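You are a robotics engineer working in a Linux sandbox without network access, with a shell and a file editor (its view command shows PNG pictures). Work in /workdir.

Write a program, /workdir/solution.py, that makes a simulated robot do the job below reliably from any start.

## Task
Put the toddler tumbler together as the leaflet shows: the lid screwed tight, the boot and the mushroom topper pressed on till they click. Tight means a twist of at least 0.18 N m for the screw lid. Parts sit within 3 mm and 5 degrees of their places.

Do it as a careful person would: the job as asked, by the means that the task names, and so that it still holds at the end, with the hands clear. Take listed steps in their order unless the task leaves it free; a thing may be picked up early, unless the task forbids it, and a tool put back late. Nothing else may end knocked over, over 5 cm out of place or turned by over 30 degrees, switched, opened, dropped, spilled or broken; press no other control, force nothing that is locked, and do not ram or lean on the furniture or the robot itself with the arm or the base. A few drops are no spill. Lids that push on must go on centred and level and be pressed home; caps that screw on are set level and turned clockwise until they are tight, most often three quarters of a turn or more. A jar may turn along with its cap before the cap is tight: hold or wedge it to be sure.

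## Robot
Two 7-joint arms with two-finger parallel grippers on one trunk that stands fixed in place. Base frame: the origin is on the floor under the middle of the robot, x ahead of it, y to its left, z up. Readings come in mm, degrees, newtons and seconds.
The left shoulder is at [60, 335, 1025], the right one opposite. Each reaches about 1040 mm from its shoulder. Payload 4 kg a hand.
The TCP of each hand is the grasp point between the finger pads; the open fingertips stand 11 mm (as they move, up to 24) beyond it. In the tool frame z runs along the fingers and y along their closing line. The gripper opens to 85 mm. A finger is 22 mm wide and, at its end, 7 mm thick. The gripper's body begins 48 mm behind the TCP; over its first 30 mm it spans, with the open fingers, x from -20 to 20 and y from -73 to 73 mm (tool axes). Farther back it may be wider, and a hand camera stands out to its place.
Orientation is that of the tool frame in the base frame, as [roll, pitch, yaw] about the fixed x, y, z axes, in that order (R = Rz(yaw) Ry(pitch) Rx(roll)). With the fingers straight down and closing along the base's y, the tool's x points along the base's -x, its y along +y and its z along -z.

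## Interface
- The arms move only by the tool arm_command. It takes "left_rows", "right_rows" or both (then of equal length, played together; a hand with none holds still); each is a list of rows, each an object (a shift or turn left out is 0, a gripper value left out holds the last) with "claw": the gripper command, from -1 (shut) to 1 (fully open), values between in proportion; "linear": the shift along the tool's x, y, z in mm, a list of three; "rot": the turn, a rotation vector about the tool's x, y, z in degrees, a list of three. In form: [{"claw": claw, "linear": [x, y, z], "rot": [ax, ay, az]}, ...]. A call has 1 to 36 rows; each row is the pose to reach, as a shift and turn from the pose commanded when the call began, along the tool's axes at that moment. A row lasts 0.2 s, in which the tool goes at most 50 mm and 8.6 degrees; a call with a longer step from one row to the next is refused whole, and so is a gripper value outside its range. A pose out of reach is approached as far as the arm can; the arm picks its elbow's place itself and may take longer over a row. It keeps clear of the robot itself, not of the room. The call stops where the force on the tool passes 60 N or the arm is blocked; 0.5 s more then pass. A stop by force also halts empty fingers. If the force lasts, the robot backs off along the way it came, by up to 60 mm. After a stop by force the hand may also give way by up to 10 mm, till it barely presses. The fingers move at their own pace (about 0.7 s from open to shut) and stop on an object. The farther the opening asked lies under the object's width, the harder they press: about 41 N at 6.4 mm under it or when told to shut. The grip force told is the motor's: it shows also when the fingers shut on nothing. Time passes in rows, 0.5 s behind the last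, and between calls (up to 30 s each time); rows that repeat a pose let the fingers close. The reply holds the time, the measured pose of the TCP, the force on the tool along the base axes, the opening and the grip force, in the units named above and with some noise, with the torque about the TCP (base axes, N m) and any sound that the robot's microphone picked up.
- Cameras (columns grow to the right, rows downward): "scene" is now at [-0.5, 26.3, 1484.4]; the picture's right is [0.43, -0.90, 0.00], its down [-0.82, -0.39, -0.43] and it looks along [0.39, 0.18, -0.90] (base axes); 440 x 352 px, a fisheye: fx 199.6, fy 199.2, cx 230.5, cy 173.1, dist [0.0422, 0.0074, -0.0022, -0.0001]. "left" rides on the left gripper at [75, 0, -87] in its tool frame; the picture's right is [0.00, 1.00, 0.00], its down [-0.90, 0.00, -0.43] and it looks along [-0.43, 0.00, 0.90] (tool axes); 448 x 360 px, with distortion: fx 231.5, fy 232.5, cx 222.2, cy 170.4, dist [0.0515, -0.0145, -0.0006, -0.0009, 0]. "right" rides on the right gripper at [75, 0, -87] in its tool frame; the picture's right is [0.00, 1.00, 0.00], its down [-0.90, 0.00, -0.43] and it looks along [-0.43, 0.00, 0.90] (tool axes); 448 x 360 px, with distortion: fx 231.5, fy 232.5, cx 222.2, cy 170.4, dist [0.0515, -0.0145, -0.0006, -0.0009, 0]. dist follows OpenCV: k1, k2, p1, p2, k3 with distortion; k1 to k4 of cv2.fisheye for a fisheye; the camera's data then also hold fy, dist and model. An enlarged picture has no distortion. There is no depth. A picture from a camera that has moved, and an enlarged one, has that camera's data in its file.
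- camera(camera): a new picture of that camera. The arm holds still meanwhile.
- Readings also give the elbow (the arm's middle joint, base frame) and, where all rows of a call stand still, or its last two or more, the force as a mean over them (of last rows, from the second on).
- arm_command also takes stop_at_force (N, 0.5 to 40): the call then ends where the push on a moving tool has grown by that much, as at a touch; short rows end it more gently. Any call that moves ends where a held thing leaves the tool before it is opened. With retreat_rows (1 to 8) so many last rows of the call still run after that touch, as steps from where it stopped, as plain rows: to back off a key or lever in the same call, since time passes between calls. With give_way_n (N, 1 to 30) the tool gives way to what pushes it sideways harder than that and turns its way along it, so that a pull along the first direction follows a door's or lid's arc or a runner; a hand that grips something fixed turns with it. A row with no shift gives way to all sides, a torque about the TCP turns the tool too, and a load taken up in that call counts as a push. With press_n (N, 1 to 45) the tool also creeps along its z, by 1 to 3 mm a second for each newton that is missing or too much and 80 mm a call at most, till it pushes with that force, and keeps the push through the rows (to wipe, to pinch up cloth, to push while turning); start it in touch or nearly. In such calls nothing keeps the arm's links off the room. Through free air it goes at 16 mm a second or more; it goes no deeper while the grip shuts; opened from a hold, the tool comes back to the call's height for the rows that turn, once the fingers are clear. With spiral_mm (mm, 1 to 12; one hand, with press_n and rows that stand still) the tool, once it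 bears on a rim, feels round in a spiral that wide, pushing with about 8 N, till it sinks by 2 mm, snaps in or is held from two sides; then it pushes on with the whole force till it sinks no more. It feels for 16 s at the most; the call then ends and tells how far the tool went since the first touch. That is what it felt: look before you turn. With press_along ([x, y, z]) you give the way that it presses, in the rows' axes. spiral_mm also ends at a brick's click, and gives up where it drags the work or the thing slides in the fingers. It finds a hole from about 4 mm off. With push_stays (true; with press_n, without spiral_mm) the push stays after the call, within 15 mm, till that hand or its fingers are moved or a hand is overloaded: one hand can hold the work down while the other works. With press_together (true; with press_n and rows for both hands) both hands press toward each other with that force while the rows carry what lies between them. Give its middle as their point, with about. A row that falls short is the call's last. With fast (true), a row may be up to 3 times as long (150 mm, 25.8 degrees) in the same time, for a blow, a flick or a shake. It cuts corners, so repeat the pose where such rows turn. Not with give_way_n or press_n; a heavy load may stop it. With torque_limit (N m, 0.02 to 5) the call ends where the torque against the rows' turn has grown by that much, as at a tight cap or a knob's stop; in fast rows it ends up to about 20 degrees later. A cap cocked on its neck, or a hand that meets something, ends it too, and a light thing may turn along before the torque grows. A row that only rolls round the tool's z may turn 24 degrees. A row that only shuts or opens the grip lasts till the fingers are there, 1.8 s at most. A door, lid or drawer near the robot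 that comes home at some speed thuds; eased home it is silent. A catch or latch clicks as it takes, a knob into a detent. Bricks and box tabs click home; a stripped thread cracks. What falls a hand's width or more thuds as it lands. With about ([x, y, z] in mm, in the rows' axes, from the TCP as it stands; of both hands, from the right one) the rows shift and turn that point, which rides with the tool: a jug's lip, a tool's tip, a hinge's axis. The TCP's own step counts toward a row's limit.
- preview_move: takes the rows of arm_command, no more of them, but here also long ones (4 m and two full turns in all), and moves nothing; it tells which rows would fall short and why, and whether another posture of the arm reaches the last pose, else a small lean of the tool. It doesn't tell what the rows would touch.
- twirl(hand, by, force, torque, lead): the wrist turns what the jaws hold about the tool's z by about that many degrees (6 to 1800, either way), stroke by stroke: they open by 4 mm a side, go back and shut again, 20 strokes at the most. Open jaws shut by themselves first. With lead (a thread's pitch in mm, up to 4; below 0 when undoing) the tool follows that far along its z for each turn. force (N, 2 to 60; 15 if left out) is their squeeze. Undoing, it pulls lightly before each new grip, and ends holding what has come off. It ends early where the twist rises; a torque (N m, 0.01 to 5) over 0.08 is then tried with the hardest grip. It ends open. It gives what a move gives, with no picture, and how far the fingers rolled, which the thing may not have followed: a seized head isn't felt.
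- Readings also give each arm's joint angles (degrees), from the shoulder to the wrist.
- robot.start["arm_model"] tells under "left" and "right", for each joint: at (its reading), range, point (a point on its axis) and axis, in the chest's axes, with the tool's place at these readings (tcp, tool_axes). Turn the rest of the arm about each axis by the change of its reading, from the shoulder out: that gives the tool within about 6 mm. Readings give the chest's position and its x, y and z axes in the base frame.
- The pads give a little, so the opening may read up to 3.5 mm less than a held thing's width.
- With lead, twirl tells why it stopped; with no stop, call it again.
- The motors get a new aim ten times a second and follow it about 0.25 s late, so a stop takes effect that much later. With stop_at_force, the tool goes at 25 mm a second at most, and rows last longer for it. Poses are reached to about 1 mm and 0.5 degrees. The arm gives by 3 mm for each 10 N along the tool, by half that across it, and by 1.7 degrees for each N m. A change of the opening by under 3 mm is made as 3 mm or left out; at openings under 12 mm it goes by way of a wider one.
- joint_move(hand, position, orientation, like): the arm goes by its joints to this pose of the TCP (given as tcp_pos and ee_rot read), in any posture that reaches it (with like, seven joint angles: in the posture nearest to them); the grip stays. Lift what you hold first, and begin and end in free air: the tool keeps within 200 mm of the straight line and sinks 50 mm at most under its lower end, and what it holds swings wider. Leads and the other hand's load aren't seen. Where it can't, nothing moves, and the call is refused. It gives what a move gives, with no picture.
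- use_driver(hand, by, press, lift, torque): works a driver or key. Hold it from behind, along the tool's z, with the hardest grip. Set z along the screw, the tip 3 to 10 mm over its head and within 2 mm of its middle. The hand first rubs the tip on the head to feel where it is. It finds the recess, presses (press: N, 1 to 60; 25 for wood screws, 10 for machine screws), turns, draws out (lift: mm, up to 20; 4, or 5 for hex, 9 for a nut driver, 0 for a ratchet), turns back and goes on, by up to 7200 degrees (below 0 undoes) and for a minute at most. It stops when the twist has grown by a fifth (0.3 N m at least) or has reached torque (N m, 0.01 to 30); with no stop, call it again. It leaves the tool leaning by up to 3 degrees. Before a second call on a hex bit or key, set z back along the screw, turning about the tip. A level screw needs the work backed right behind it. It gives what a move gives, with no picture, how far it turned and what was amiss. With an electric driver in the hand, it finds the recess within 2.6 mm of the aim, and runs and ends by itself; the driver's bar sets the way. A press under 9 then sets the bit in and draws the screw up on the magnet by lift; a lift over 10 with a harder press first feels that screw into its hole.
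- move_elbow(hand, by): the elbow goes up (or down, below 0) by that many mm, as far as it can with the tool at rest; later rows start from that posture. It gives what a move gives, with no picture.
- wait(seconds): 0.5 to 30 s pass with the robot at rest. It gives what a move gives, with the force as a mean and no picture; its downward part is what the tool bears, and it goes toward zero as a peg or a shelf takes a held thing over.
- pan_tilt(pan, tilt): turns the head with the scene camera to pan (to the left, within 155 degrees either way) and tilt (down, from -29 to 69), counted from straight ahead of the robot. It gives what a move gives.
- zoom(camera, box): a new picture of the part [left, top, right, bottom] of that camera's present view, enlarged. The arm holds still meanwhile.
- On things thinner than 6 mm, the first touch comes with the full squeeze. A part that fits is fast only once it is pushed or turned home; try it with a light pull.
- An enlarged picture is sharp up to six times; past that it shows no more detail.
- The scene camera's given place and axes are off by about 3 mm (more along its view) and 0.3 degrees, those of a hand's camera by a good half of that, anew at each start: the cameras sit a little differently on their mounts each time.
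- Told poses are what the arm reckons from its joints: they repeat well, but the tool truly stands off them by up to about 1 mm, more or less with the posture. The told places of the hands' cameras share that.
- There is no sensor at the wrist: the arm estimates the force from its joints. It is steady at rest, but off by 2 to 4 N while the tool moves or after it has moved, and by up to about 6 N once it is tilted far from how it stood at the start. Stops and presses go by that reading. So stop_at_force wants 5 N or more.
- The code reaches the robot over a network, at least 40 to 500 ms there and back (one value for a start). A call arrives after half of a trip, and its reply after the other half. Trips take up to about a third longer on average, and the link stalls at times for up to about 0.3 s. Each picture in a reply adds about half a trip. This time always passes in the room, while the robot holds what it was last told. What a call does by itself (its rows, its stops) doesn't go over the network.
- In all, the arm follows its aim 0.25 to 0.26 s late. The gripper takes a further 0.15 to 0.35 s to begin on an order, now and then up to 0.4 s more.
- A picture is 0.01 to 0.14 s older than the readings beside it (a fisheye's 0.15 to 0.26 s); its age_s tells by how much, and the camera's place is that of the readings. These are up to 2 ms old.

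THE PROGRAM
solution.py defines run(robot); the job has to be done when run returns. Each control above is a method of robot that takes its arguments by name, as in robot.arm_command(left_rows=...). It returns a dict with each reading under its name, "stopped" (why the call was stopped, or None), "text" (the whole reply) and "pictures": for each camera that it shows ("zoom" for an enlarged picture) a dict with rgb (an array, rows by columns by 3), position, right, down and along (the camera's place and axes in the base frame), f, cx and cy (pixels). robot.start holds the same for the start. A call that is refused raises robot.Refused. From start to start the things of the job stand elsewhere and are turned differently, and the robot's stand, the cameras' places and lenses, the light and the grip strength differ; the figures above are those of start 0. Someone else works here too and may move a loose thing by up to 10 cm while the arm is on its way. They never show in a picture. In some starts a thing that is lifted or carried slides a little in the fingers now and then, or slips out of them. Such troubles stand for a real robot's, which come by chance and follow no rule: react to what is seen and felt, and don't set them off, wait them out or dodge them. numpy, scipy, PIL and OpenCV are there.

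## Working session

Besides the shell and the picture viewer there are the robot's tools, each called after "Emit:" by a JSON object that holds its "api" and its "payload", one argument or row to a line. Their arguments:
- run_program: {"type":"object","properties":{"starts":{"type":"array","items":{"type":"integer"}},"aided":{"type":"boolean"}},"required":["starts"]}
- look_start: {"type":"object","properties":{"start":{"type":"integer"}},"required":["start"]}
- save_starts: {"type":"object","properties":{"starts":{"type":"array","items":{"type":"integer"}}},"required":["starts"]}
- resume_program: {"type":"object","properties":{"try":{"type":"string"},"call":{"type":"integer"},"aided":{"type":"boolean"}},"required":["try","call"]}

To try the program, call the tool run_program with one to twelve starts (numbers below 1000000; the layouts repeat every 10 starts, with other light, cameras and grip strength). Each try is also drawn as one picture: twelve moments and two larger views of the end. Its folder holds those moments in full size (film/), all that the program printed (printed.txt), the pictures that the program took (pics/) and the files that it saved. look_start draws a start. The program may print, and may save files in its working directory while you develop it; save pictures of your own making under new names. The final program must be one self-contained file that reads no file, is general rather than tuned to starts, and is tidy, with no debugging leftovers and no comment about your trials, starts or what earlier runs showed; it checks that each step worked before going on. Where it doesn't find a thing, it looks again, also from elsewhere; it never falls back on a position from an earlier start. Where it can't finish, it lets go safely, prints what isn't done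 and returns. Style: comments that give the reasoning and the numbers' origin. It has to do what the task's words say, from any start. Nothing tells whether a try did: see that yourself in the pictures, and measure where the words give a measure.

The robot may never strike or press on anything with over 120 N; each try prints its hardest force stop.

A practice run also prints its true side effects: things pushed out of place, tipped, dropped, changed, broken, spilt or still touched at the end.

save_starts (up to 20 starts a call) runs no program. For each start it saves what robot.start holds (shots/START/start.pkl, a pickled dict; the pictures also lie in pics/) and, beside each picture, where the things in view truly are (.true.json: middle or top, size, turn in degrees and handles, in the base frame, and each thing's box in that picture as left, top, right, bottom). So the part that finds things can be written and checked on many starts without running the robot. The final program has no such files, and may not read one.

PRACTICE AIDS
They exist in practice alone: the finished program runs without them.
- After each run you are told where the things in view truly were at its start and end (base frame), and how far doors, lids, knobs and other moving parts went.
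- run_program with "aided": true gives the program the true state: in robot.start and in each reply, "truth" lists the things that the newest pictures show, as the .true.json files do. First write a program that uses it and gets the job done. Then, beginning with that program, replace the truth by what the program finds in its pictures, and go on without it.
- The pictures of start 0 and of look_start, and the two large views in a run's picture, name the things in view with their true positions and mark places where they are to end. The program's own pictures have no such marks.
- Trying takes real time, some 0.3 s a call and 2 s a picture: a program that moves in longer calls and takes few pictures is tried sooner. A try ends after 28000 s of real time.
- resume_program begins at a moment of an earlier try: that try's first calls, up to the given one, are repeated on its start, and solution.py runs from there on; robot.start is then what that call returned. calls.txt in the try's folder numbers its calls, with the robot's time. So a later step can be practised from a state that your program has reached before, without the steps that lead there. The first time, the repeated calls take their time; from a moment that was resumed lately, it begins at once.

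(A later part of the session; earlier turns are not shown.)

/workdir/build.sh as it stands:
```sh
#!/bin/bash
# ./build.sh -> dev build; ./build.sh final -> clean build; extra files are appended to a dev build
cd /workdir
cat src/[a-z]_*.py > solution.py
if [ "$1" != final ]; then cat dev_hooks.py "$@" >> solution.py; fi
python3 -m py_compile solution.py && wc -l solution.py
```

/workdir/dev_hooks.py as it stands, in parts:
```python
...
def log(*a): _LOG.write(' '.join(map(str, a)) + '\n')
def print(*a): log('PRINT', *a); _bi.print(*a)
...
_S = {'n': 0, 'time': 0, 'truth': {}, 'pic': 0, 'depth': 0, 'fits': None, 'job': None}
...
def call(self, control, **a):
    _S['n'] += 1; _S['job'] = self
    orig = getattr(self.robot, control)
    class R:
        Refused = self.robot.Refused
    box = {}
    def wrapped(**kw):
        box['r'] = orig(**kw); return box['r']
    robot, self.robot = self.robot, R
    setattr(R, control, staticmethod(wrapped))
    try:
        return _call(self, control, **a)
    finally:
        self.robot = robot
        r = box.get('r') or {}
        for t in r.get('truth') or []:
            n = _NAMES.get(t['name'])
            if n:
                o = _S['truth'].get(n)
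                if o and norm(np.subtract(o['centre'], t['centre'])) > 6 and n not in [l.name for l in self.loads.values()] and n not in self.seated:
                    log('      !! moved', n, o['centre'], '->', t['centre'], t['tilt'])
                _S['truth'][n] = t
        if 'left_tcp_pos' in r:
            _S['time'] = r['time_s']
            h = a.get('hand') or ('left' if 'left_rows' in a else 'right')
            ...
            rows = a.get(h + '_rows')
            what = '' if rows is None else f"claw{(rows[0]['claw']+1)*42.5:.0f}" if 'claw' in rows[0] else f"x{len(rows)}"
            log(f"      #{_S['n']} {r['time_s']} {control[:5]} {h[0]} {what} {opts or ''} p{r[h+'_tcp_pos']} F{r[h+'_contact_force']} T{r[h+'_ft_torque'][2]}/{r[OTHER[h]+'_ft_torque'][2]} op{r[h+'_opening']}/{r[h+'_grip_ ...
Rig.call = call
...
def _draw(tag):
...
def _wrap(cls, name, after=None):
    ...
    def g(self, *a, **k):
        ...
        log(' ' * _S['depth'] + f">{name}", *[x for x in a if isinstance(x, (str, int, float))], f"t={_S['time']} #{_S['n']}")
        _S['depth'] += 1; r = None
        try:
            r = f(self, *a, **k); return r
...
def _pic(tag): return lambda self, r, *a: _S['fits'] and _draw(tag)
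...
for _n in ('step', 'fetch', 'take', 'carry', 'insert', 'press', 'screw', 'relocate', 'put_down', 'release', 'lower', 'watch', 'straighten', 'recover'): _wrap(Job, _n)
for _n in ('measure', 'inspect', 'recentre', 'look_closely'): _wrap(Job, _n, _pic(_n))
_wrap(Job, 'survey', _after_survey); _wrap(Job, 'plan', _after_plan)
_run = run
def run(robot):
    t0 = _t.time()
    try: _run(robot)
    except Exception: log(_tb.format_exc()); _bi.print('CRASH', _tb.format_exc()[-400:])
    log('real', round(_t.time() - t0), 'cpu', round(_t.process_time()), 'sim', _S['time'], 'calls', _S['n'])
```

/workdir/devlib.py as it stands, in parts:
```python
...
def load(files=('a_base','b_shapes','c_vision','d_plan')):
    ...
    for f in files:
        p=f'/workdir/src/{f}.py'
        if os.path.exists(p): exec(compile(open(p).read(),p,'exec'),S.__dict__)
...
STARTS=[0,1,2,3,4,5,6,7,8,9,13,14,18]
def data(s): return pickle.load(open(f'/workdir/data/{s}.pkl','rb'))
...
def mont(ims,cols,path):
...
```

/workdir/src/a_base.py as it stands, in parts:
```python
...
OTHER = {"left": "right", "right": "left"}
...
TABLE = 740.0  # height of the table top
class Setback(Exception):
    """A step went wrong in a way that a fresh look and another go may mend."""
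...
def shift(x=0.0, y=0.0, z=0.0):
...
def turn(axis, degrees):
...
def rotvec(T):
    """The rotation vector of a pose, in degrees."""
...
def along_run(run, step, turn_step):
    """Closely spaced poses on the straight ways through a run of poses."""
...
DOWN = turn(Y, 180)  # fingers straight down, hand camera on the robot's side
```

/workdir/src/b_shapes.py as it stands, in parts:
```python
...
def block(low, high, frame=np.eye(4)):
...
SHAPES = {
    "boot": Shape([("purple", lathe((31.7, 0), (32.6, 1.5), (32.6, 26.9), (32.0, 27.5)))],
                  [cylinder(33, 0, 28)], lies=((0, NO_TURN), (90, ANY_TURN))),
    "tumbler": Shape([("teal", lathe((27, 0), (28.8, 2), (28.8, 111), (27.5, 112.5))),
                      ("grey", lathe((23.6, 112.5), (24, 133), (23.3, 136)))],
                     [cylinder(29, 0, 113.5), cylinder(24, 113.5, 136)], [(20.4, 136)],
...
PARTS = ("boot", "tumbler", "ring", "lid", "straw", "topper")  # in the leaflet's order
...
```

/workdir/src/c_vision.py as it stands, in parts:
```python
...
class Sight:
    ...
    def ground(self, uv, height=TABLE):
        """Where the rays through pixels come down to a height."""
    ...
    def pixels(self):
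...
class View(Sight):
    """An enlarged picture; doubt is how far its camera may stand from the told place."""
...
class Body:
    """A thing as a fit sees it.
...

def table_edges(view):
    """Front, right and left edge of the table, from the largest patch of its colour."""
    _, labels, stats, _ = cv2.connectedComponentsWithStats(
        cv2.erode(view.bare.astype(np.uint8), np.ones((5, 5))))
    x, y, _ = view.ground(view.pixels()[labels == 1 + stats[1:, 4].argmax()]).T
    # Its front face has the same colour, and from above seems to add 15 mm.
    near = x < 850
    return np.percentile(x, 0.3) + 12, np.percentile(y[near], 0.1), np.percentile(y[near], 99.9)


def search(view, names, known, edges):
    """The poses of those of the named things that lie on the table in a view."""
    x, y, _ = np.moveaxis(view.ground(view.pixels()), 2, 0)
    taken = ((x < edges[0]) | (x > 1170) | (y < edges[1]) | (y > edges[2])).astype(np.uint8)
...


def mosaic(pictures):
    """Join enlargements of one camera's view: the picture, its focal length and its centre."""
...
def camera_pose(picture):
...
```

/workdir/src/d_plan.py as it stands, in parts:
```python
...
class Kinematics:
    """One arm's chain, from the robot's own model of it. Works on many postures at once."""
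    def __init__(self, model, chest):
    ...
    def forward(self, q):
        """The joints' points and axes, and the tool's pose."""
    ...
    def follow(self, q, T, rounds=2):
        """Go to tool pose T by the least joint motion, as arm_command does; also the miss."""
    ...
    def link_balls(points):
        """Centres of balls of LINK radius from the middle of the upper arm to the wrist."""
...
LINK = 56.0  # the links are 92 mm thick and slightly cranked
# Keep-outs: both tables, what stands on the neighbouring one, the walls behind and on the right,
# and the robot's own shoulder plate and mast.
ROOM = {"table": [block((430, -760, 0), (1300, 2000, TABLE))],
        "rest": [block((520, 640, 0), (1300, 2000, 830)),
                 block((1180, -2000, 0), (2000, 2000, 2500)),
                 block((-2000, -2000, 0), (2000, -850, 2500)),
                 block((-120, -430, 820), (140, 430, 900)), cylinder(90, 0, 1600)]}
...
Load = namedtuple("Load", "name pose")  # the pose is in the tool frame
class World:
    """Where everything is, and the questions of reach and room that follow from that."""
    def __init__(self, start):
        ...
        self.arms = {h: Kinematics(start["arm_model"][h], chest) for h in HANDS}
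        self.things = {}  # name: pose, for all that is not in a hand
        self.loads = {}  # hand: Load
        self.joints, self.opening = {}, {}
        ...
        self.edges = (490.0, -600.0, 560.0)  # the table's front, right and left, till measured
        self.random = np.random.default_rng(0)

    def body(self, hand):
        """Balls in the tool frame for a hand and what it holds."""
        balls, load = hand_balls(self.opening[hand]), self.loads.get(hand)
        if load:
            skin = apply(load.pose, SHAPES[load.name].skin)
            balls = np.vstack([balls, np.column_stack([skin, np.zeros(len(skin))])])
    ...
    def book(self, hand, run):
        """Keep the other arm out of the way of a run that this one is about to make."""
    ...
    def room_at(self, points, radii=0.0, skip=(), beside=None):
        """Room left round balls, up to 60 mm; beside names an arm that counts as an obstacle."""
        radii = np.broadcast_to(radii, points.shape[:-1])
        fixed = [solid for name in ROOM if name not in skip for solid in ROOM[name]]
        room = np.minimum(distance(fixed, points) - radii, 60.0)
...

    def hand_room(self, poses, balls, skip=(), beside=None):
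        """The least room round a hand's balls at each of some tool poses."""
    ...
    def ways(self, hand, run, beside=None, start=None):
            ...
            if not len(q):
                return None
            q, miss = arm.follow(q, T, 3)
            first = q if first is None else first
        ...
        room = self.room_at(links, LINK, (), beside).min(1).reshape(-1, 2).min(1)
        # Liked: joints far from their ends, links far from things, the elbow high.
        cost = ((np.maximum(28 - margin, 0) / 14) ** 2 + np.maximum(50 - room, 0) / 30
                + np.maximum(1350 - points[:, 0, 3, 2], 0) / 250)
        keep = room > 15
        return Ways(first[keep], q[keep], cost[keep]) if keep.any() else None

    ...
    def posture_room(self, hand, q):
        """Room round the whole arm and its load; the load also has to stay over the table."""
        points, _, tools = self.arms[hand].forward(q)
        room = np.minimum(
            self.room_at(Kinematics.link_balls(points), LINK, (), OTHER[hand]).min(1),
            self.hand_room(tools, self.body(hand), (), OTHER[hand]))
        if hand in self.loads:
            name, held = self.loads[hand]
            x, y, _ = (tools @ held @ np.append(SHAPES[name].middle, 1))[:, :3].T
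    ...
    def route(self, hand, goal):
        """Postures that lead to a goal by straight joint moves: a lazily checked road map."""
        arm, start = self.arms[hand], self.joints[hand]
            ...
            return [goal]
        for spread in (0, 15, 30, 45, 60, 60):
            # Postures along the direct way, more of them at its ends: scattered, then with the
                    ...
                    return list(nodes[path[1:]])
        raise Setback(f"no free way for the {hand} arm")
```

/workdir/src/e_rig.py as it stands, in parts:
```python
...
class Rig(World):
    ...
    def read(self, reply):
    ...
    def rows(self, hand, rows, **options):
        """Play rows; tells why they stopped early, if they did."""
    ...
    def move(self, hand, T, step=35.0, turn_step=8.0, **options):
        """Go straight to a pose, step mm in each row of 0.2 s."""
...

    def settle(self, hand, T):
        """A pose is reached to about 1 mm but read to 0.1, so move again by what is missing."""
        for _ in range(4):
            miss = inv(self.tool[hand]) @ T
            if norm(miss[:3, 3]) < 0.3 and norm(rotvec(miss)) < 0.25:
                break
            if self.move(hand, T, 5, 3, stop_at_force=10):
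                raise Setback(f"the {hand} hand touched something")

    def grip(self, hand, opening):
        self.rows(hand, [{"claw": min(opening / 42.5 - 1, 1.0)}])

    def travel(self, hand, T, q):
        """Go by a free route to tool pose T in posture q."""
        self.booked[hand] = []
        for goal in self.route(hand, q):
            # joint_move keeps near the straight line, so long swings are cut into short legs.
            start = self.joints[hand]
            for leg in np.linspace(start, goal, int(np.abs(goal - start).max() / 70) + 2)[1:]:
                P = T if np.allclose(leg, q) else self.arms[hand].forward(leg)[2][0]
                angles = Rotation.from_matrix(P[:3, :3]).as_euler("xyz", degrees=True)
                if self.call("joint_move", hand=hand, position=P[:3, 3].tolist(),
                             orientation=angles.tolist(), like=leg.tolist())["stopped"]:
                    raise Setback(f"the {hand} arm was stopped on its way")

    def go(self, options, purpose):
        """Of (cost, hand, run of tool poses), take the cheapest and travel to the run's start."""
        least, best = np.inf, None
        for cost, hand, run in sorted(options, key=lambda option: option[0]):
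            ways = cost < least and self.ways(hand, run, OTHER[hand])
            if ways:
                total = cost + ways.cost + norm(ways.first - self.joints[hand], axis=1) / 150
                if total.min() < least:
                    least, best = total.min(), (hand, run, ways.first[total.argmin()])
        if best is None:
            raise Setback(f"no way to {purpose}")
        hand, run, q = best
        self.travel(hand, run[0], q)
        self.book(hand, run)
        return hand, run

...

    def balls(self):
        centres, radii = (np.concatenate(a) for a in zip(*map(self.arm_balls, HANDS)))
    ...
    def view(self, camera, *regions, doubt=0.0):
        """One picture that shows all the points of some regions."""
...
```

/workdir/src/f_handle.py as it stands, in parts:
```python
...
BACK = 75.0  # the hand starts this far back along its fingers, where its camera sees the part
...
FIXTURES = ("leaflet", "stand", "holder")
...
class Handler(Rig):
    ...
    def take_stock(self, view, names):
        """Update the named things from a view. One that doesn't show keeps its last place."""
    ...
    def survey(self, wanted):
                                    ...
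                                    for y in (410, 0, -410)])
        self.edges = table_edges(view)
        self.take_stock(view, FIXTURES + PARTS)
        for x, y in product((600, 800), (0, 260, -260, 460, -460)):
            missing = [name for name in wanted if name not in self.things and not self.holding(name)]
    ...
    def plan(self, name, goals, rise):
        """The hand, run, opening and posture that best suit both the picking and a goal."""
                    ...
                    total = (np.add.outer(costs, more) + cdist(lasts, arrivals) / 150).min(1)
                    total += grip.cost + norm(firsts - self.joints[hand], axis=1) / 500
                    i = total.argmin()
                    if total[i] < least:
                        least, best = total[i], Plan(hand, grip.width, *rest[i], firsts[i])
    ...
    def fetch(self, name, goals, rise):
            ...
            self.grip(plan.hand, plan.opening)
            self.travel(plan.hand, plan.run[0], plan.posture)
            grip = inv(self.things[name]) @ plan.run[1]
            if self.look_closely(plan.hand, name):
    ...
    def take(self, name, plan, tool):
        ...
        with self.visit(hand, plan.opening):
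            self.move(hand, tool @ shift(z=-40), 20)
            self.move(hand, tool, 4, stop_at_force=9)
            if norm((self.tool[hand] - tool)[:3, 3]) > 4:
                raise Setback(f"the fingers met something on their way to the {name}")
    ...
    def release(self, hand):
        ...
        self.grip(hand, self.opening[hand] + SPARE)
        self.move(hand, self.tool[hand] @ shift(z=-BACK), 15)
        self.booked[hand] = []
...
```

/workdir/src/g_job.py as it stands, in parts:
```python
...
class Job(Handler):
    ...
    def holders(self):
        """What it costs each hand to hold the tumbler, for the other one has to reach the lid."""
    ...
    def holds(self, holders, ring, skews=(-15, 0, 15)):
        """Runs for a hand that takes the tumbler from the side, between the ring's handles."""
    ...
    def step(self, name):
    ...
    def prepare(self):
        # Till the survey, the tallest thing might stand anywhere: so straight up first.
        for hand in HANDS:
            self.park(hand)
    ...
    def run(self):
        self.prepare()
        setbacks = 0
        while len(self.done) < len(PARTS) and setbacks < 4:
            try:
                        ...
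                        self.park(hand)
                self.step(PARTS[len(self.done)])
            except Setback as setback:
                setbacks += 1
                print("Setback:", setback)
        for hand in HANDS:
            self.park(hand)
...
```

```bash
cd /workdir && cat >> devlib.py <<'E'
import json
def pic(path):
    d=json.load(open(path+'.json')); d['rgb']=cv2.imread(path+'.png')[:,:,::-1].copy(); return d
def mkview(S,pics,balls=None,doubt=0.0):
    rgb,f,c=S.mosaic(pics)
    return S.View(rgb,S.camera_pose(pics[0]),f,c,{},balls or (np.zeros((0,3)),np.zeros(0)),doubt)
E
cat > t9.py <<'E'
from devlib import *
S=load()
v=mkview(S,[pic(f'runs/016_start5/pics/0{n}_zoom') for n in (13,14,15)])
print(v.size,v.f,S.table_edges(v))
mont([v.rgb,(v.bare*255).astype(np.uint8)],1,'pics/a.png')
E
python3 t9.py
```

```text
[1137  461] 768.6 (np.float64(406.8503729080072), np.float64(-731.9041283116345), np.float64(571.5935205151617))
```

View /workdir/pics/a.png

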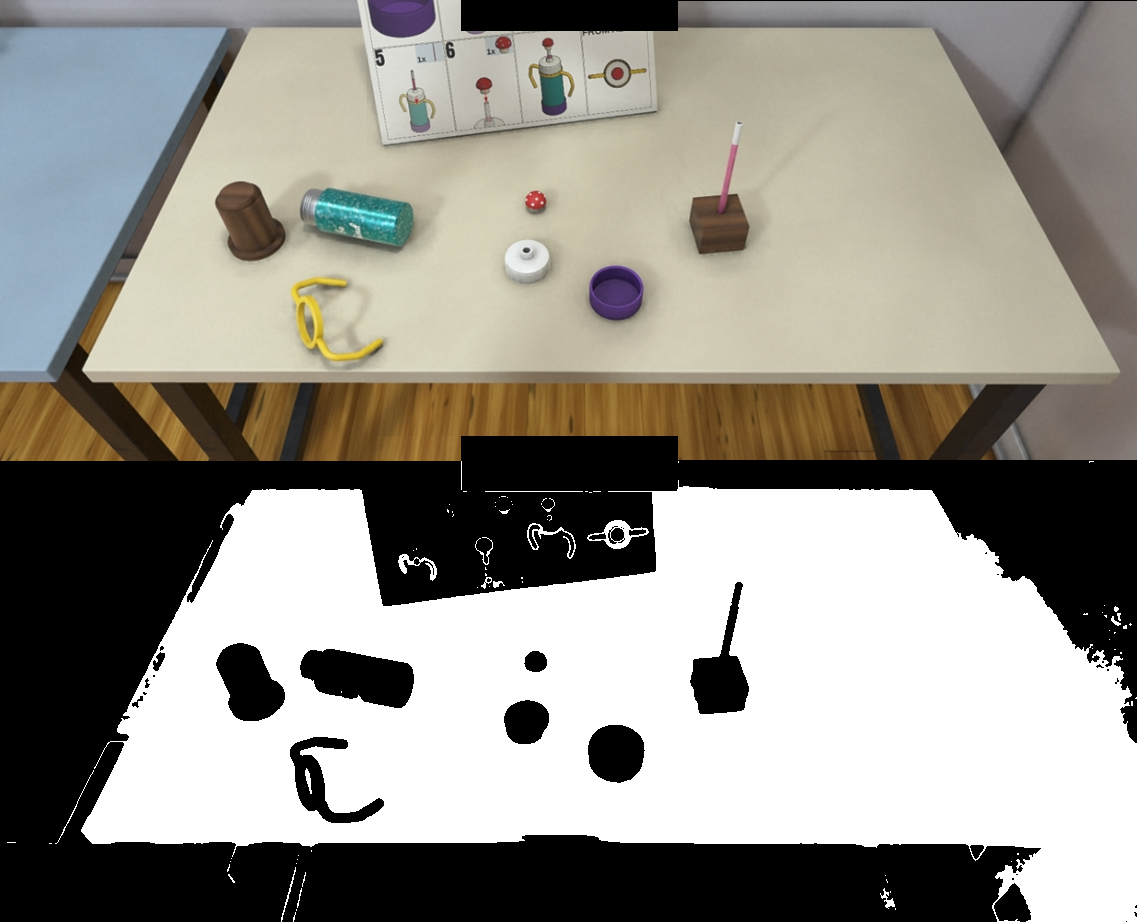

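```bash
cd /workdir && python3 - <<'E'
import re
p='src/c_vision.py'; s=open(p).read()
old=s[s.index('def table_edges'):s.index('def search')]
new='''def table_edges(view):
    """Front, right and left edge of the table, from the largest patch of its colour."""
    _, labels, stats, _ = cv2.connectedComponentsWithStats(
        cv2.erode(view.bare.astype(np.uint8), np.ones((5, 5))))
    x, y, _ = view.ground(view.pixels()[labels == 1 + stats[1:, 4].argmax()]).T
    # Medians over strips, as a wall of much the same colour may join the patch in places. The
    # table's front face has its colour too, and from above seems to add 12 mm. It is 1200 wide.
    front = np.median([x[abs(y - at) < 25].min(initial=600) for at in range(-300, 301, 50)]) + 12
    left = np.median([y[abs(x - at) < 15].max(initial=450) for at in range(520, 761, 30)])
    return front, left - 1200, left


'''
open(p,'w').write(s.replace(old,new))
E
cat > t9.py <<'E'
from devlib import *
S=load()
print(np.round(S.table_edges(mkview(S,[pic(f'runs/016_start5/pics/0{n}_zoom') for n in (13,14,15)]))))
for s in STARTS:
    d=data(s); print(s,np.round(S.table_edges(mkview(S,d['tiles']))),end='; ')
E
python3 t9.py
cat > e10.py <<'E'

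def run(robot):
    st = _pk.load(open('/workdir/shots/5/start.pkl','rb'))
    now = robot.start
    class R: pass
    r0 = R(); r0.start = st; r0.Refused = robot.Refused
    j = Job(r0); j.robot = robot; j.read(now)
    d = _pk.load(open('/workdir/runs/016_start5/v013_inspect.pkl','rb'))
    j.things = {b[0]: b[1] for b in d[1]}
    j.things['holder'] = shift(700,-189,740); j.things['straw'] = shift(700,-189,746)
    j.seated = ['boot','tumbler','ring','lid']
    got = {}
    def travel(hand, T, q): got.update(hand=hand, T=T, q=q)
    j.travel = travel
    j.go(j.holds(j.holders(), j.things['ring']), 'x')
    hand, T, q = got['hand'], got['T'], got['q']
    log(hand, T, q, j.joints[hand], j.route(hand, q))
    def jm(P, like):
        a = Rotation.from_matrix(P[:3,:3]).as_euler('xyz', degrees=True)
        try:
            j.call('joint_move', hand=hand, position=P[:3,3].tolist(), orientation=a.tolist(), like=list(map(float, like))); log('ok', j.joints[hand]-like); return True
        except Setback as e: log(e); return False
    q0 = j.joints[hand].copy()
    log(robot.preview_move(**{hand+'_rows':[{'linear': (inv(j.tool[hand])@T)[:3,3].tolist(), 'rot': rotvec(inv(j.tool[hand])@T).tolist()}]})['text'][:600])
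    jm(T, q)
    for t in (0.3, 0.5, 0.7, 0.8, 0.9, 0.95, 1):
        leg = q0 + (q - q0) * t
        pts, _, P = j.arms[hand].forward(leg)
        log(t, P[0,:3,3], 'elbow', pts[0,3], 'wrist', pts[0,5], 'room', j.posture_room(hand, leg[None]))
        jm(P[0], leg)
    hand = 'left'
    for opts in ({}, {'stop_at_force': 10}):
        for dx in (0, 0, 5, 0.3, 0.3, -0.3, -0.3, 0.6, -0.6, 1, -1, 0, 0):
            A = j.tool[hand]
            j.rows(hand, [{'linear': [dx, 0, 0]}], **opts)
            log('JIT', opts, dx, (inv(A) @ j.tool[hand])[:3,3], rotvec(inv(A) @ j.tool[hand]))
E
./build.sh e10.py
```

```text
[ 497. -634.  566.]
0 [ 486. -627.  573.]; 1 [ 490. -630.  570.]; 2 [ 489. -682.  518.]; 3 [ 490. -627.  573.]; 4 [ 488. -726.  474.]; 5 [ 495. -619.  581.]; 6 [ 493. -630.  570.]; 7 [ 498. -631.  569.]; 8 [ 498. -633.  567.]; 9 [ 488. -633.  567.]; 13 [ 491. -627.  573.]; 14 [ 491. -727.  473.]; 18 [ 494. -635.  565.]; 1794 solution.py
```

Emit:
{"api": "resume_program", "payload": {
  "try": "runs/016_start5",
  "call": 148,
  "aided": true
}}

```text
start 5: the program ran to its end; ended at 295 s after 35 calls; force stops 0; side effects: none; picture: runs/017_start5/film.png
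truly, at the start (base frame, mm): silicone boot middle [593.0, -51.0, 754.0], turned -89.0 degrees; handle ring middle [555.0, 283.0, 757.0], turned -146.0 degrees; drinking straw middle [700.0, -189.0, 840.0], turned -83.0 degrees; toddler tumbler middle [709.0, 286.0, 769.0], turned 76.0 degrees; screw lid middle [646.0, 60.0, 757.0], turned 110.0 degrees; mushroom topper middle [750.0, 53.0, 753.0], turned 45.0 degrees; straw holder middle [700.0, -189.0, 763.0], turned -83.0 degrees
truly, at the end (base frame, mm): silicone boot middle [593.0, -57.0, 754.0], turned -97.0 degrees; handle ring middle [592.0, -57.0, 828.0], turned 50.0 degrees; drinking straw middle [700.0, -189.0, 840.0], turned -83.0 degrees; toddler tumbler middle [592.0, -57.0, 813.0], turned 163.0 degrees; screw lid middle [592.0, -57.0, 888.0], turned 96.0 degrees; mushroom topper middle [750.0, 53.0, 753.0], turned 45.0 degrees; straw holder middle [700.0, -189.0, 763.0], turned -83.0 degrees
```

```bash
cd /workdir && grep -v "arm_c" runs/017_start5/log.txt | cut -c1-260
```

```text
right [[  0.    -0.52   0.85 524.89]
 [ -0.    -0.85  -0.52  -8.73]
 [  1.     0.    -0.   820.  ]
 [  0.     0.     0.     1.  ]] [ 67.31  77.79   0.04  81.39 -98.27 -93.1   20.59] [ 49.7  43.   85.   96.7  88.5 -92.2  96.2] [array([ 67.23,  68.69,  -0.1 ,  86.68, -97.97, -93.74,  24.36]), array([ 67.31,  77.79,   0.04,  81.39, -98.27, -93.1 ,  20.59])]
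right hand would fall short: row 1 (row 1: the arm would meet the robot's body; short by 31.0 mm and 16.0 degrees; another posture of the arm reaches the last pose)
      #1 257.9 joint r   p[526.0, -14.5, 902.4] F[-3.4, 1.9, 8.4] T-0.19/-0.03 op38.1/0.1 stopped (right hand): the arm was blocked (hand on something outside); the commanded pose is now the measured  heard: pop
ok [  0.09  -0.99   2.56   0.51   3.57 -11.     2.51]
0.3 [ 629.75  154.77 1173.51] elbow [ 262.67  -55.38 1270.95] wrist [ 532.67 -136.09 1131.5 ] room [60.]
      #2 265.2 joint r   p[629.6, 154.8, 1173.4] F[-3.1, 1.2, 1.2] T-0.58/-0.02 op38.1/0.0 
ok [-0.58 -0.64 -1.41 -0.01  0.83  0.57  0.78]
0.5 [ 635.36  186.39 1205.99] elbow [ 258.13  -19.88 1228.83] wrist [ 498.47  -25.06 1026.17] room [60.]
joint_move was refused: it found no way there; nothing moved
0.7 [ 654.01  129.31 1125.13] elbow [ 247.82   11.11 1184.2 ] wrist [423.2   65.68 929.  ] room [60.]
joint_move was refused: it found no way there; nothing moved
0.8 [ 643.76   85.02 1037.4 ] elbow [ 240.77   24.66 1161.11] wrist [373.87 101.48 886.81] room [59.7]
joint_move was refused: it found no way there; nothing moved
0.9 [603.44  37.69 930.  ] elbow [ 232.62   36.77 1137.6 ] wrist [319.17 130.54 850.24] room [37.31]
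      #6 272.0 joint r   p[603.6, 37.9, 929.7] F[-1.1, 2.9, 1.7] T-0.36/-0.02 op38.1/0.0 
ok [ 0.15  0.09  0.17 -0.22 -0.2   0.11 -0.05]
0.95 [569.18  14.15 874.1 ] elbow [ 228.16   42.27 1125.7 ] wrist [290.41 142.59 834.29] room [8.93]
      #7 273.3 joint r   p[568.8, 13.9, 873.5] F[-1.9, 1.7, 3.3] T-0.14/-0.02 op38.1/0.1 
ok [ 0.17  0.05  0.12  0.05 -0.17  0.16 -0.07]
1 [524.89  -8.73 820.  ] elbow [ 223.48   47.38 1113.72] wrist [261.03 153.04 819.98] room [21.]
      #8 274.6 joint r   p[524.7, -8.7, 819.4] F[2.0, 1.6, 2.6] T-0.5/-0.02 op38.1/0.1 
ok [-0.41  0.31 -0.74 -0.29  0.47 -0.8  -0.19]
JIT {} 0 [0. 0. 0.] [ 0. -0.  0.]
JIT {} 0 [0. 0. 0.] [ 0. -0.  0.]
JIT {} 5 [ 4.5   0.21 -0.1 ] [-0.  -0.1  0. ]
JIT {} 0.3 [ 1.1 -0.1 -0.2] [0. 0. 0.]
JIT {} 0.3 [0. 0. 0.] [0.  0.1 0. ]
JIT {} -0.3 [0. 0. 0.] [ 0. -0.  0.]
JIT {} -0.3 [-0.9  0.1  0.2] [ 0. -0.  0.]
JIT {} 0.6 [ 0.2 -0.2  0.1] [ 0. -0.  0.]
JIT {} -0.6 [ 0.   0.  -0.1] [ 0. -0.  0.]
JIT {} 1 [ 1.3  0.  -0.1] [-0.  -0.1  0. ]
JIT {} -1 [-1.1 -0.1  0.1] [0.  0.1 0. ]
JIT {} 0 [0. 0. 0.] [ 0. -0.  0.]
JIT {} 0 [0. 0. 0.] [ 0. -0.  0.]
JIT {'stop_at_force': 10} 0 [0. 0. 0.] [ 0. -0.  0.]
JIT {'stop_at_force': 10} 0 [0. 0. 0.] [ 0. -0.  0.]
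JIT {'stop_at_force': 10} 5 [4.9  0.11 0.  ] [ 0.  -0.1  0.1]
JIT {'stop_at_force': 10} 0.3 [-0.3  0.2 -0.1] [-0.   0.1 -0.1]
JIT {'stop_at_force': 10} 0.3 [ 1.  -0.3  0.1] [ 0. -0.  0.]
JIT {'stop_at_force': 10} -0.3 [-0.   0.1 -0.1] [ 0. -0.  0.]
JIT {'stop_at_force': 10} -0.3 [-1.  -0.  -0.1] [ 0. -0.  0.]
JIT {'stop_at_force': 10} 0.6 [1.3 0.  0.2] [-0.  -0.1  0. ]
JIT {'stop_at_force': 10} -0.6 [-1.4 -0.1 -0.2] [0.  0.1 0. ]
JIT {'stop_at_force': 10} 1 [1.  0.1 0.3] [ 0. -0.  0.]
JIT {'stop_at_force': 10} -1 [-0.8 -0.  -0.1] [ 0. -0.  0.]
JIT {'stop_at_force': 10} 0 [ 0.  -0.1  0. ] [ 0. -0.  0.]
JIT {'stop_at_force': 10} 0 [0. 0. 0.] [ 0. -0.  0.]
```

```bash
cd /workdir && cat > e10.py <<'E'

def run(robot):
    st = _pk.load(open('/workdir/shots/5/start.pkl','rb'))
    now = robot.start
    class R: pass
    r0 = R(); r0.start = st; r0.Refused = robot.Refused
    j = Job(r0); j.robot = robot; j.read(now)
    hand = 'right'
    log(j.arms[hand].range.T)
    def jm(P, tag):
        a = Rotation.from_matrix(P[:3,:3]).as_euler('xyz', degrees=True)
        q = j.joints[hand]
        for T in along_run([j.tool[hand], P], 30, 10): q = j.arms[hand].follow(q, T, 3)[0]
        try:
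            j.call('joint_move', hand=hand, position=P[:3,3].tolist(), orientation=a.tolist(), like=q[0].tolist()); log(tag, 'ok', (j.joints[hand]-q[0]).round()); return True
        except Setback as e: log(tag, e); return False
    for roll in (0, 180, 90):
        base = shift(800, -330, 1150) @ turn(Y, 90) @ turn(Z, roll)
        log(jm(base @ turn(Z, -roll) @ turn(Y, 20) @ turn(Z, roll), 'base'))
        for up in (0, 10, 20, 30, 45):
            jm(base @ turn(Z, -roll) @ turn(Y, -up) @ turn(Z, roll), f'roll {roll} up {up}')
E
./build.sh e10.py
```

```text
1779 solution.py
```

Emit:
{"api": "resume_program", "payload": {
  "try": "runs/016_start5",
  "call": 148
}}

```text
start 5: the program ran to its end; ended at 295 s after 18 calls; force stops 0; side effects: none; picture: runs/018_start5/film.png
truly, at the start (base frame, mm): silicone boot middle [593.0, -51.0, 754.0], turned -89.0 degrees; handle ring middle [555.0, 283.0, 757.0], turned -146.0 degrees; drinking straw middle [700.0, -189.0, 840.0], turned -83.0 degrees; toddler tumbler middle [709.0, 286.0, 769.0], turned 76.0 degrees; screw lid middle [646.0, 60.0, 757.0], turned 110.0 degrees; mushroom topper middle [750.0, 53.0, 753.0], turned 45.0 degrees; straw holder middle [700.0, -189.0, 763.0], turned -83.0 degrees
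truly, at the end (base frame, mm): silicone boot middle [593.0, -52.0, 754.0], turned -89.0 degrees; handle ring middle [593.0, -53.0, 826.0], turned 59.0 degrees; toddler tumbler middle [593.0, -52.0, 812.0], turned 170.0 degrees; screw lid middle [593.0, -52.0, 887.0], turned 100.0 degrees; straw holder middle [700.0, -189.0, 763.0], turned -83.0 degrees
```

```bash
cd /workdir && grep -v "#" runs/018_start5/log.txt | cut -c1-160; python3 - <<'E'
import pickle,numpy as np
for s in (0,1,2,5,13):
    st=pickle.load(open(f'/workdir/shots/{s}/start.pkl','rb')); print(st['left_joint angles'],st['right_joint angles'],st['left_tcp_pos'],st['right_tcp_pos'],st['chest position'])
E
```

```text
[[-175. -126. -175.    2. -175. -117. -175.]
 [ 175.  126.  175.  145.  175.  117.  175.]]
base ok [-0. -3. -3. -0.  1.  3.  2.]
True
roll 0 up 0 ok [-0. -0. -0.  0. -0. -0.  0.]
roll 0 up 10 ok [-0.  0. -0. -0.  0. -0. -0.]
roll 0 up 20 ok [-0.  0. -0. -0.  0. -0. -0.]
roll 0 up 30 ok [ -3. -10. -12.   0.   4.  -8.  12.]
roll 0 up 45 joint_move was refused: it found no way there; nothing moved
base ok [  32.  -38.  -63.    1. -138.  164. -124.]
True
roll 180 up 0 ok [ 0. -3. -3.  0.  0. -1.  3.]
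roll 180 up 10 ok [ -41.  -41.  -88.   -1.  179. -131.  -99.]
roll 180 up 20 ok [-0. -0. -0.  0.  0.  0. -0.]
roll 180 up 30 ok [-0. -0. -0.  0.  0.  0. -0.]
roll 180 up 45 joint_move was refused: it found no way there; nothing moved
base ok [-1. -0. -1.  0. -2.  0.  2.]
True
roll 90 up 0 ok [-0. -0. -1.  0. -1.  0.  1.]
roll 90 up 10 ok [-0. -0. -0.  0. -0. -0.  0.]
roll 90 up 20 ok [-0. -0. -0.  0.  0.  0.  0.]
roll 90 up 30 ok [-0. -0. -0.  0.  0. -0. -0.]
roll 90 up 45 joint_move was refused: it found no way there; nothing moved
[1.7, 14.3, -27.7, 88.1, 6.8, 79.2, 150.1] [3.8, 16.8, -31.2, 77.5, 8.7, 87.9, 145.8] [425.9, 173.3, 1065.5] [435.6, -147.1, 1109.5] [-0.0, -0.2, 1024.7]
[132.0, -47.2, 79.8, 95.7, 46.4, 93.6, 126.9] [13.6, 20.9, -25.1, 75.7, 8.7, 85.2, 142.0] [456.2, 295.5, 1030.3] [447.6, -103.0, 1083.9] [0.1, 0.1, 1024.8]
[9.9, 23.1, -31.2, 80.8, 12.0, 79.4, 138.8] [-34.2, 34.2, -76.7, 83.4, 33.2, 88.1, 138.8] [449.1, 99.1, 1046.8] [478.3, -257.8, 1059.4] [-0.1, 0.0, 1024.8]
[-0.2, 15.4, -32.3, 83.4, 8.2, 83.6, 148.0] [-25.8, 31.1, -60.9, 87.5, 27.6, 77.6, 142.4] [429.4, 164.4, 1087.6] [488.5, -238.3, 1014.5] [-0.1, 0.1, 1024.8]
[-5.9, 30.0, -39.6, 81.1, 19.1, 75.8, 145.6] [-22.2, 33.2, -61.6, 84.0, 29.3, 80.0, 139.5] [512.3, 179.3, 1006.5] [498.3, -217.9, 1019.7] [-0.0, 0.0, 1025.0]
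```

```bash
cd /workdir
python3 - <<'E'
def sub(p, old, new, n=1):
    s=open(p).read(); assert s.count(old)>=1, (p, old[:60]); open(p,'w').write(s.replace(old,new) if n==0 else s.replace(old,new,n))
P='src/d_plan.py'
sub(P,'''# Keep-outs: both tables, what stands on the neighbouring one, the walls behind and on the right,
# and the robot's own shoulder plate and mast.
ROOM = {"table": [block((430, -760, 0), (1300, 2000, TABLE))],
''','''# Keep-outs: both tables, what stands on the neighbouring one, the walls behind and on the right,
# and the robot's own shoulder plate and mast. Till the table has been looked over, the straw in
# its holder, the tallest thing within reach, might stand anywhere on it.
ROOM = {"table": [block((470, -760, 0), (1300, 2000, TABLE))],
        "unseen": [block((470, -760, 0), (1300, 2000, TABLE + 200))],
''')
sub(P,'''        self.things = {}  # name: pose, for all that is not in a hand
''','''        self.room = dict(ROOM)
        self.things = {}  # name: pose, for all that is not in a hand
''')
sub(P,'''        self.random = np.random.default_rng(0)
''','''        self.random = np.random.default_rng(0)
        self.setbacks = 0  # in the present step

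    def whim(self, n):
        """Chance costs that grow with the setbacks, so that a new go takes another way."""
        return self.random.random(n) * min(self.setbacks, 4) / 2
''')
sub(P,"for name in ROOM if name not in skip for solid in ROOM[name]]","for name, solids in self.room.items() if name not in skip for solid in solids]")
sub(P,'''        # Liked: joints far from their ends, links far from things, the elbow high.
        cost = ((np.maximum(28 - margin, 0) / 14) ** 2 + np.maximum(50 - room, 0) / 30
                + np.maximum(1350 - points[:, 0, 3, 2], 0) / 250)
''','''        # Liked: joints far from their ends, links far from things, the elbow high and on its side.
        elbow = points[:, 0, 3] * (1, np.sign(arm.shoulder[1]), 1)
        cost = ((np.maximum(28 - margin, 0) / 14) ** 2 + np.maximum(50 - room, 0) / 30
                + np.maximum(1350 - elbow[:, 2], 0) / 250 + np.maximum(150 - elbow[:, 1], 0) / 100)
''')
sub(P,'''        """Room round the whole arm and its load; the load also has to stay over the table."""
        points, _, tools = self.arms[hand].forward(q)
        room = np.minimum(
            self.room_at(Kinematics.link_balls(points), LINK, (), OTHER[hand]).min(1),
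            self.hand_room(tools, self.body(hand), (), OTHER[hand]))
''','''        """Room round the whole arm and its load; the load also has to stay over the table."""
        points, _, tools = self.arms[hand].forward(q)
        room = np.minimum.reduce([
            self.room_at(Kinematics.link_balls(points), LINK, (), OTHER[hand]).min(1),
            self.hand_room(tools, self.body(hand), (), OTHER[hand]),
            (0.3 - tools[:, 2, 2]) * 250])  # joint_move refuses a hand that points well upward
''')
sub(P,'''        raise Setback(f"no free way for the {hand} arm")
''','''        return None
''')
sub(P,'"""Postures that lead to a goal by straight joint moves: a lazily checked road map."""','"""Postures that lead to a goal by straight joint moves, if any: a lazily checked road map."""')
sub(P,'for spread in (0, 15, 30, 45, 60, 60):','for spread in (0, 20, 40, 60):')

P='src/e_rig.py'
s=open(P).read()
a=s.index('    def settle'); b=s.index('    def balls')
new='''    def settle(self, hand, T):
        """Go gently to a pose, and make up for a miss of over 0.6 mm to the side.

        The joints stick and slip, so the tool stands up to 0.6 mm off its aim, anew after each
        move. Half of a miss is then the aim's, and only that half is to be made up.
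        """
        for share in (1, 0.5, 0.5):
            miss = inv(self.tool[hand]) @ T
            if norm((T - self.tool[hand])[:2, 3]) < 0.6 and norm(miss[:3, 3]) < 1.5 and norm(rotvec(miss)) < 0.4:
                break
            part = shift(*share * miss[:3, 3]) @ turn(rotvec(miss), share)
            if self.move(hand, self.tool[hand] @ part, 5, 3, stop_at_force=10):
                raise Setback(f"the {hand} hand touched something")

    def back_off(self, hand, T):
        """Go straight to a pose; fingers that were loaded make the robot stop once on the way."""
        if self.move(hand, T, 20):
            self.move(hand, T, 20)

    def grip(self, hand, opening):
        self.rows(hand, [{"claw": min(opening / 42.5 - 1, 1.0)}])

    def swing_to(self, hand, T, q):
        angles = Rotation.from_matrix(T[:3, :3]).as_euler("xyz", degrees=True)
        return self.call("joint_move", hand=hand, position=T[:3, 3].tolist(),
                         orientation=angles.tolist(), like=q.tolist())["stopped"]

    def travel(self, hand, T, q):
        """Go by a free route to tool pose T in posture q; False if there is none."""
        self.booked[hand] = []
        route = self.route(hand, q)
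        for goal in route or ():
            # joint_move keeps near the straight line, so long swings are cut into short legs.
            start = self.joints[hand]
            for leg in np.linspace(start, goal, int(np.abs(goal - start).max() / 70) + 2)[1:]:
                before = self.tool[hand], self.joints[hand]
                P = T if np.allclose(leg, q) else self.arms[hand].forward(leg)[2][0]
                if self.swing_to(hand, P, leg):
                    self.swing_to(hand, *before)
                    raise Setback(f"the {hand} arm met something on its way")
                if np.abs(self.joints[hand] - leg).max() > 25:
                    raise Setback(f"the {hand} arm took another posture than planned")
        return route is not None

    def go(self, options, purpose):
        """Of (cost, hand, run of tool poses), take the cheapest and travel to the run's start."""
        choices = []
        for cost, hand, run in sorted(options, key=lambda option: option[0]):
            if len(choices) > 5 and cost > choices[5][0]:
                break
            ways = self.ways(hand, run, OTHER[hand])
            if ways:
                total = (cost + ways.cost + norm(ways.first - self.joints[hand], axis=1) / 150
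                         + self.whim(len(ways.cost)))
                choices.append((total.min(), hand, run, ways.first[total.argmin()]))
                choices.sort(key=lambda choice: choice[0])
        for _, hand, run, q in choices[:6]:
            if self.travel(hand, run[0], q):
                self.book(hand, run)
                return hand, run
        raise Setback(f"no way to {purpose}")

    @contextmanager
    def visit(self, hand, opening):
        """Whatever happens in the block, the hand opens after it and backs out to where it was."""
        self.grip(hand, opening)
        outside = self.tool[hand]
        try:
            yield
        finally:
            if hand not in self.loads:
                if self.opening[hand] < opening - 3:
                    self.grip(hand, opening)
                self.back_off(hand, outside)

    def park(self, hand):
        """To the side, clear of the table and of the head camera's view, with no twist in the arm."""
        home = shift(330, 480 if hand == "left" else -480, 1080) @ turn(Z, -45) @ DOWN
        ways = self.ways(hand, [home])
        q = ways.first[(ways.cost + norm(ways.first[:, [0, 2, 4]], axis=1) / 30).argmin()]
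        if np.abs(self.joints[hand] - q).max() > 20 and not self.travel(hand, home, q):
            self.go([(0, hand, [home])], f"park the {hand} arm")

'''
open(P,'w').write(s[:a]+new+s[b:])

P='src/f_handle.py'
sub(P,'''        self.edges = table_edges(view)
        self.take_stock(view, FIXTURES + PARTS)
''','''        if self.room.pop("unseen", None):
            self.edges = table_edges(view)
        self.take_stock(view, FIXTURES + PARTS)
''')
sub(P,'''                    total += grip.cost + norm(firsts - self.joints[hand], axis=1) / 500
''','''                    total += grip.cost + norm(firsts - self.joints[hand], axis=1) / 500
                    total += self.whim(1) + self.whim(len(total))
''')
sub(P,'''            self.travel(plan.hand, plan.run[0], plan.posture)
''','''            if not self.travel(plan.hand, plan.run[0], plan.posture):
                raise Setback(f"no free way to the {name}")
''')
sub(P,'''            self.move(hand, tool @ shift(z=-40), 20)
            self.move(hand, tool, 4, stop_at_force=9)
''','''            self.move(hand, tool @ shift(z=-50), 10, stop_at_force=9)
            self.move(hand, tool, 4, stop_at_force=9)
''')
sub(P,"self.move(hand, self.tool[hand] @ shift(z=-BACK), 15)","self.back_off(hand, self.tool[hand] @ shift(z=-BACK))")
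P='src/g_job.py'
sub(P,'''        # Till the survey, the tallest thing might stand anywhere: so straight up first.
''','')
sub(P,'''        setbacks = 0
        while len(self.done) < len(PARTS) and setbacks < 4:''','''        self.work()

    def work(self):
        while len(self.done) < len(PARTS) and self.setbacks < 4:''')
sub(P,'''                self.step(PARTS[len(self.done)])
            except Setback as setback:
                setbacks += 1
''','''                self.step(PARTS[len(self.done)])
                self.setbacks = 0
            except Setback as setback:
                self.setbacks += 1
''')

P='dev_hooks.py'
sub(P,'''    _S['n'] += 1; _S['job'] = self
''','''    _S['job'] = self
''')
sub(P,'''        r = box.get('r') or {}
''','''        r = box.get('r') or {}
        _S['n'] += bool(r)
        if not r: log('      REFUSED', control, {k: np.round(v).tolist() if k in ('position', 'orientation', 'like') else str(v)[:100] for k, v in a.items()})
''')
sub(P,'''            log(f"      #{_S['n']} {r''','''            if 'like' in a: what = f"dev{np.abs(np.subtract(r[h + '_joint angles'], a['like'])).max():.0f}"
            log(f"      #{_S['n']} {r''')
sub(P,'''        _S['depth'] += 1; r = None
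''','''        if name in ('step', 'insert', 'screw', 'press', 'straighten'):
            d = {k: v for k, v in self.__dict__.items() if k not in ('robot', 'arms', 'room', 'loads', 'lens')}
            d['lens'] = {c: {**p, 'rgb': np.broadcast_to(np.uint8(0), p['rgb'].shape).shape} for c, p in self.lens.items()}
            _pk.dump((d, {h: tuple(l) for h, l in self.loads.items()}, 'unseen' in self.room, _S['start'], _S['n']), open(f"state_{_S['n']}.pkl", 'wb'))
        _S['depth'] += 1; r = None
''')
sub(P,'''for _n in ('measure', 'inspect', 'recentre', 'look_closely'): _wrap(Job, _n, _pic(_n))
''','''for _n in ('measure', 'inspect', 'recentre'): _wrap(Job, _n, _pic(_n))
def _after_look(self, r, hand, name):
    if _S['fits']:
        views, bodies, start = _S['fits']
        if name in self.things:
            b = Body(SHAPES[name], self.things[name], (1,) * 6); b.seen = [(0, 0)]
            _S['fits'] = views, [b] + bodies[1:], [b.pose] + start[1:]
        _draw('look')
_wrap(Job, 'look_closely', _after_look)
''')
sub(P,'''    try: _run(robot)
''','''    try:
        if 'RESUME' in globals():
            d, loads, unseen, start, _S['n'] = _pk.load(open('/workdir/' + RESUME, 'rb'))
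            job = Job.__new__(Job); World.__init__(job, start); _S['start'] = start
            job.__dict__.update(globals().get('DEFAULTS', {})); job.__dict__.update(d); job.robot = robot
            for p in job.lens.values(): p['rgb'] = np.zeros(p['rgb'], np.uint8)
            job.loads = {h: Load(*l) for h, l in loads.items()}
            if not unseen: job.room.pop('unseen')
            globals().get('GO', Job.work)(job)
        else:
            _S['start'] = {k: robot.start[k] for k in ('arm_model', 'chest axes', 'chest position')}
            _run(robot)
''')
E
./build.sh && python3 - <<'E'
from devlib import *
S=load(('a_base','b_shapes','c_vision','d_plan'))
w=S.World(data(5)['start'])
for h in S.HANDS:
  for yaw in (-45,0,45):
    home=S.shift(330,480 if h=='left' else -480,1080)@S.turn(S.Z,yaw)@S.DOWN
    ways=w.ways(h,[home]); c=ways.cost+S.norm(ways.first[:,[0,2,4]],axis=1)/30; q=ways.first[c.argmin()]
    print(h,yaw,q.round(),c.min().round(2),w.arms[h].forward(q)[0][0,3].round())
E
```

```text
1821 solution.py
left -45 [ -29.   -0.    0.  100.    0.   80. -106.] 0.97 [  57.  334. 1446.]
left 0 [ -29.   -0.    0.  100.    0.   80. -151.] 1.04 [  57.  334. 1446.]
left 45 [-29.  -0.   0. 100.   0.  80. 164.] 2.5 [  57.  334. 1446.]
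right -45 [-29.  -0.   0. 100.  -0.  80. 164.] 2.5 [  57. -334. 1446.]
right 0 [ -29.   -0.    0.  100.   -0.   80. -151.] 1.04 [  57. -334. 1446.]
right 45 [ -29.   -0.    0.  100.   -0.   80. -106.] 0.97 [  57. -334. 1446.]
```

```bash
cd /workdir && cat > ed.py <<'E'
def sub(p, old, new):
    s=open(p).read(); assert s.count(old)==1, (p, s.count(old), old[:70]); open(p,'w').write(s.replace(old,new))
def between(p, a, b, new):
    s=open(p).read(); i=s.index(a); j=s.index(b,i) if b else len(s); open(p,'w').write(s[:i]+new+s[j:])
A,B,C,D,E,F,G=['/workdir/src/'+n+'.py' for n in ('a_base','b_shapes','c_vision','d_plan','e_rig','f_handle','g_job')]
H='/workdir/dev_hooks.py'
E
python3 - <<'EOF'
from ed import *
between(E,'    def park','    def balls','''    def park(self, hand):
        """To the side, clear of the table; untwisted, the arm is out of the head camera's view."""
        home = np.array([330, 480 if hand == "left" else -480, 1080])
        if norm(self.tool[hand][:3, 3] - home) > 20:
            self.go([(0, hand, [shift(*home) @ turn(Z, yaw) @ DOWN]) for yaw in range(0, 360, 60)],
                    f"park the {hand} arm", untwist=self.setbacks < 2)

''')
sub(E,"def go(self, options, purpose):","def go(self, options, purpose, untwist=False):")
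sub(E,"+ self.whim(len(ways.cost)))","+ untwist * norm(ways.first[:, [0, 2, 4]], axis=1) / 30 + self.whim(len(ways.cost)))")
EOF
./build.sh && (python3 fake.py 0 1 2 3 4 > /tmp/f1.txt & python3 fake.py 5 6 7 8 9 > /tmp/f2.txt; wait; cat /tmp/f1.txt /tmp/f2.txt | grep -v "^done")
```

```text
1820 solution.py
Setback: neither hand can get at the boot
Setback: neither hand can get at the boot
Setback: neither hand can get at the boot
Setback: neither hand can get at the boot
0 boot NOPLAN | boot NOPLAN | boot NOPLAN | boot NOPLAN legs 2 cup [676.  23.] 2
Setback: neither hand can get at the tumbler
Setback: neither hand can get at the tumbler
Setback: neither hand can get at the tumbler
Setback: neither hand can get at the tumbler
1 tumbler NOPLAN | tumbler NOPLAN | tumbler NOPLAN | tumbler NOPLAN | tumbler NOPLAN | tumbler NOPLAN | tumbler NOPLAN | tumbler NOPLAN legs 4 cup [569. 174.] 2
Setback: neither hand can get at the tumbler
Setback: neither hand can get at the tumbler
Setback: neither hand can get at the tumbler
Setback: neither hand can get at the tumbler
2 tumbler NOPLAN | tumbler NOPLAN | tumbler NOPLAN | tumbler NOPLAN | tumbler NOPLAN | tumbler NOPLAN | tumbler NOPLAN | tumbler NOPLAN legs 3 cup [565.  39.] 2
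Setback: neither hand can get at the tumbler
Setback: neither hand can get at the tumbler
Setback: neither hand can get at the tumbler
Setback: neither hand can get at the tumbler
3 tumbler NOPLAN | tumbler NOPLAN | tumbler NOPLAN | tumbler NOPLAN | tumbler NOPLAN | tumbler NOPLAN | tumbler NOPLAN | tumbler NOPLAN legs 3 cup [572.  46.] 2
Setback: neither hand can get at the boot
Setback: neither hand can get at the boot
Setback: neither hand can get at the boot
Setback: neither hand can get at the boot
4 boot NOPLAN | boot NOPLAN | boot NOPLAN | boot NOPLAN legs 2 cup [643.   6.] 2
Setback: neither hand can get at the tumbler
Setback: neither hand can get at the tumbler
Setback: neither hand can get at the tumbler
Setback: neither hand can get at the tumbler
5 tumbler NOPLAN | tumbler NOPLAN | tumbler NOPLAN | tumbler NOPLAN | tumbler NOPLAN | tumbler NOPLAN | tumbler NOPLAN | tumbler NOPLAN legs 2 cup [593. -51.] 2
Setback: neither hand can get at the tumbler
Setback: neither hand can get at the tumbler
Setback: neither hand can get at the tumbler
Setback: neither hand can get at the tumbler
6 tumbler NOPLAN | tumbler NOPLAN | tumbler NOPLAN | tumbler NOPLAN | tumbler NOPLAN | tumbler NOPLAN | tumbler NOPLAN | tumbler NOPLAN legs 3 cup [600.  43.] 2
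Setback: neither hand can get at the tumbler
Setback: neither hand can get at the tumbler
Setback: neither hand can get at the tumbler
Setback: neither hand can get at the tumbler
7 tumbler NOPLAN | tumbler NOPLAN | tumbler NOPLAN | tumbler NOPLAN | tumbler NOPLAN | tumbler NOPLAN | tumbler NOPLAN | tumbler NOPLAN legs 2 cup [606.  10.] 2
Setback: neither hand can get at the tumbler
Setback: neither hand can get at the tumbler
Setback: neither hand can get at the tumbler
Setback: neither hand can get at the tumbler
8 tumbler NOPLAN | tumbler NOPLAN | tumbler NOPLAN | tumbler NOPLAN | tumbler NOPLAN | tumbler NOPLAN | tumbler NOPLAN | tumbler NOPLAN legs 2 cup [623.  10.] 2
Setback: neither hand can get at the tumbler
Setback: neither hand can get at the tumbler
Setback: neither hand can get at the tumbler
Setback: neither hand can get at the tumbler
9 tumbler NOPLAN | tumbler NOPLAN | tumbler NOPLAN | tumbler NOPLAN | tumbler NOPLAN | tumbler NOPLAN | tumbler NOPLAN | tumbler NOPLAN legs 3 cup [624.   2.] 2
```

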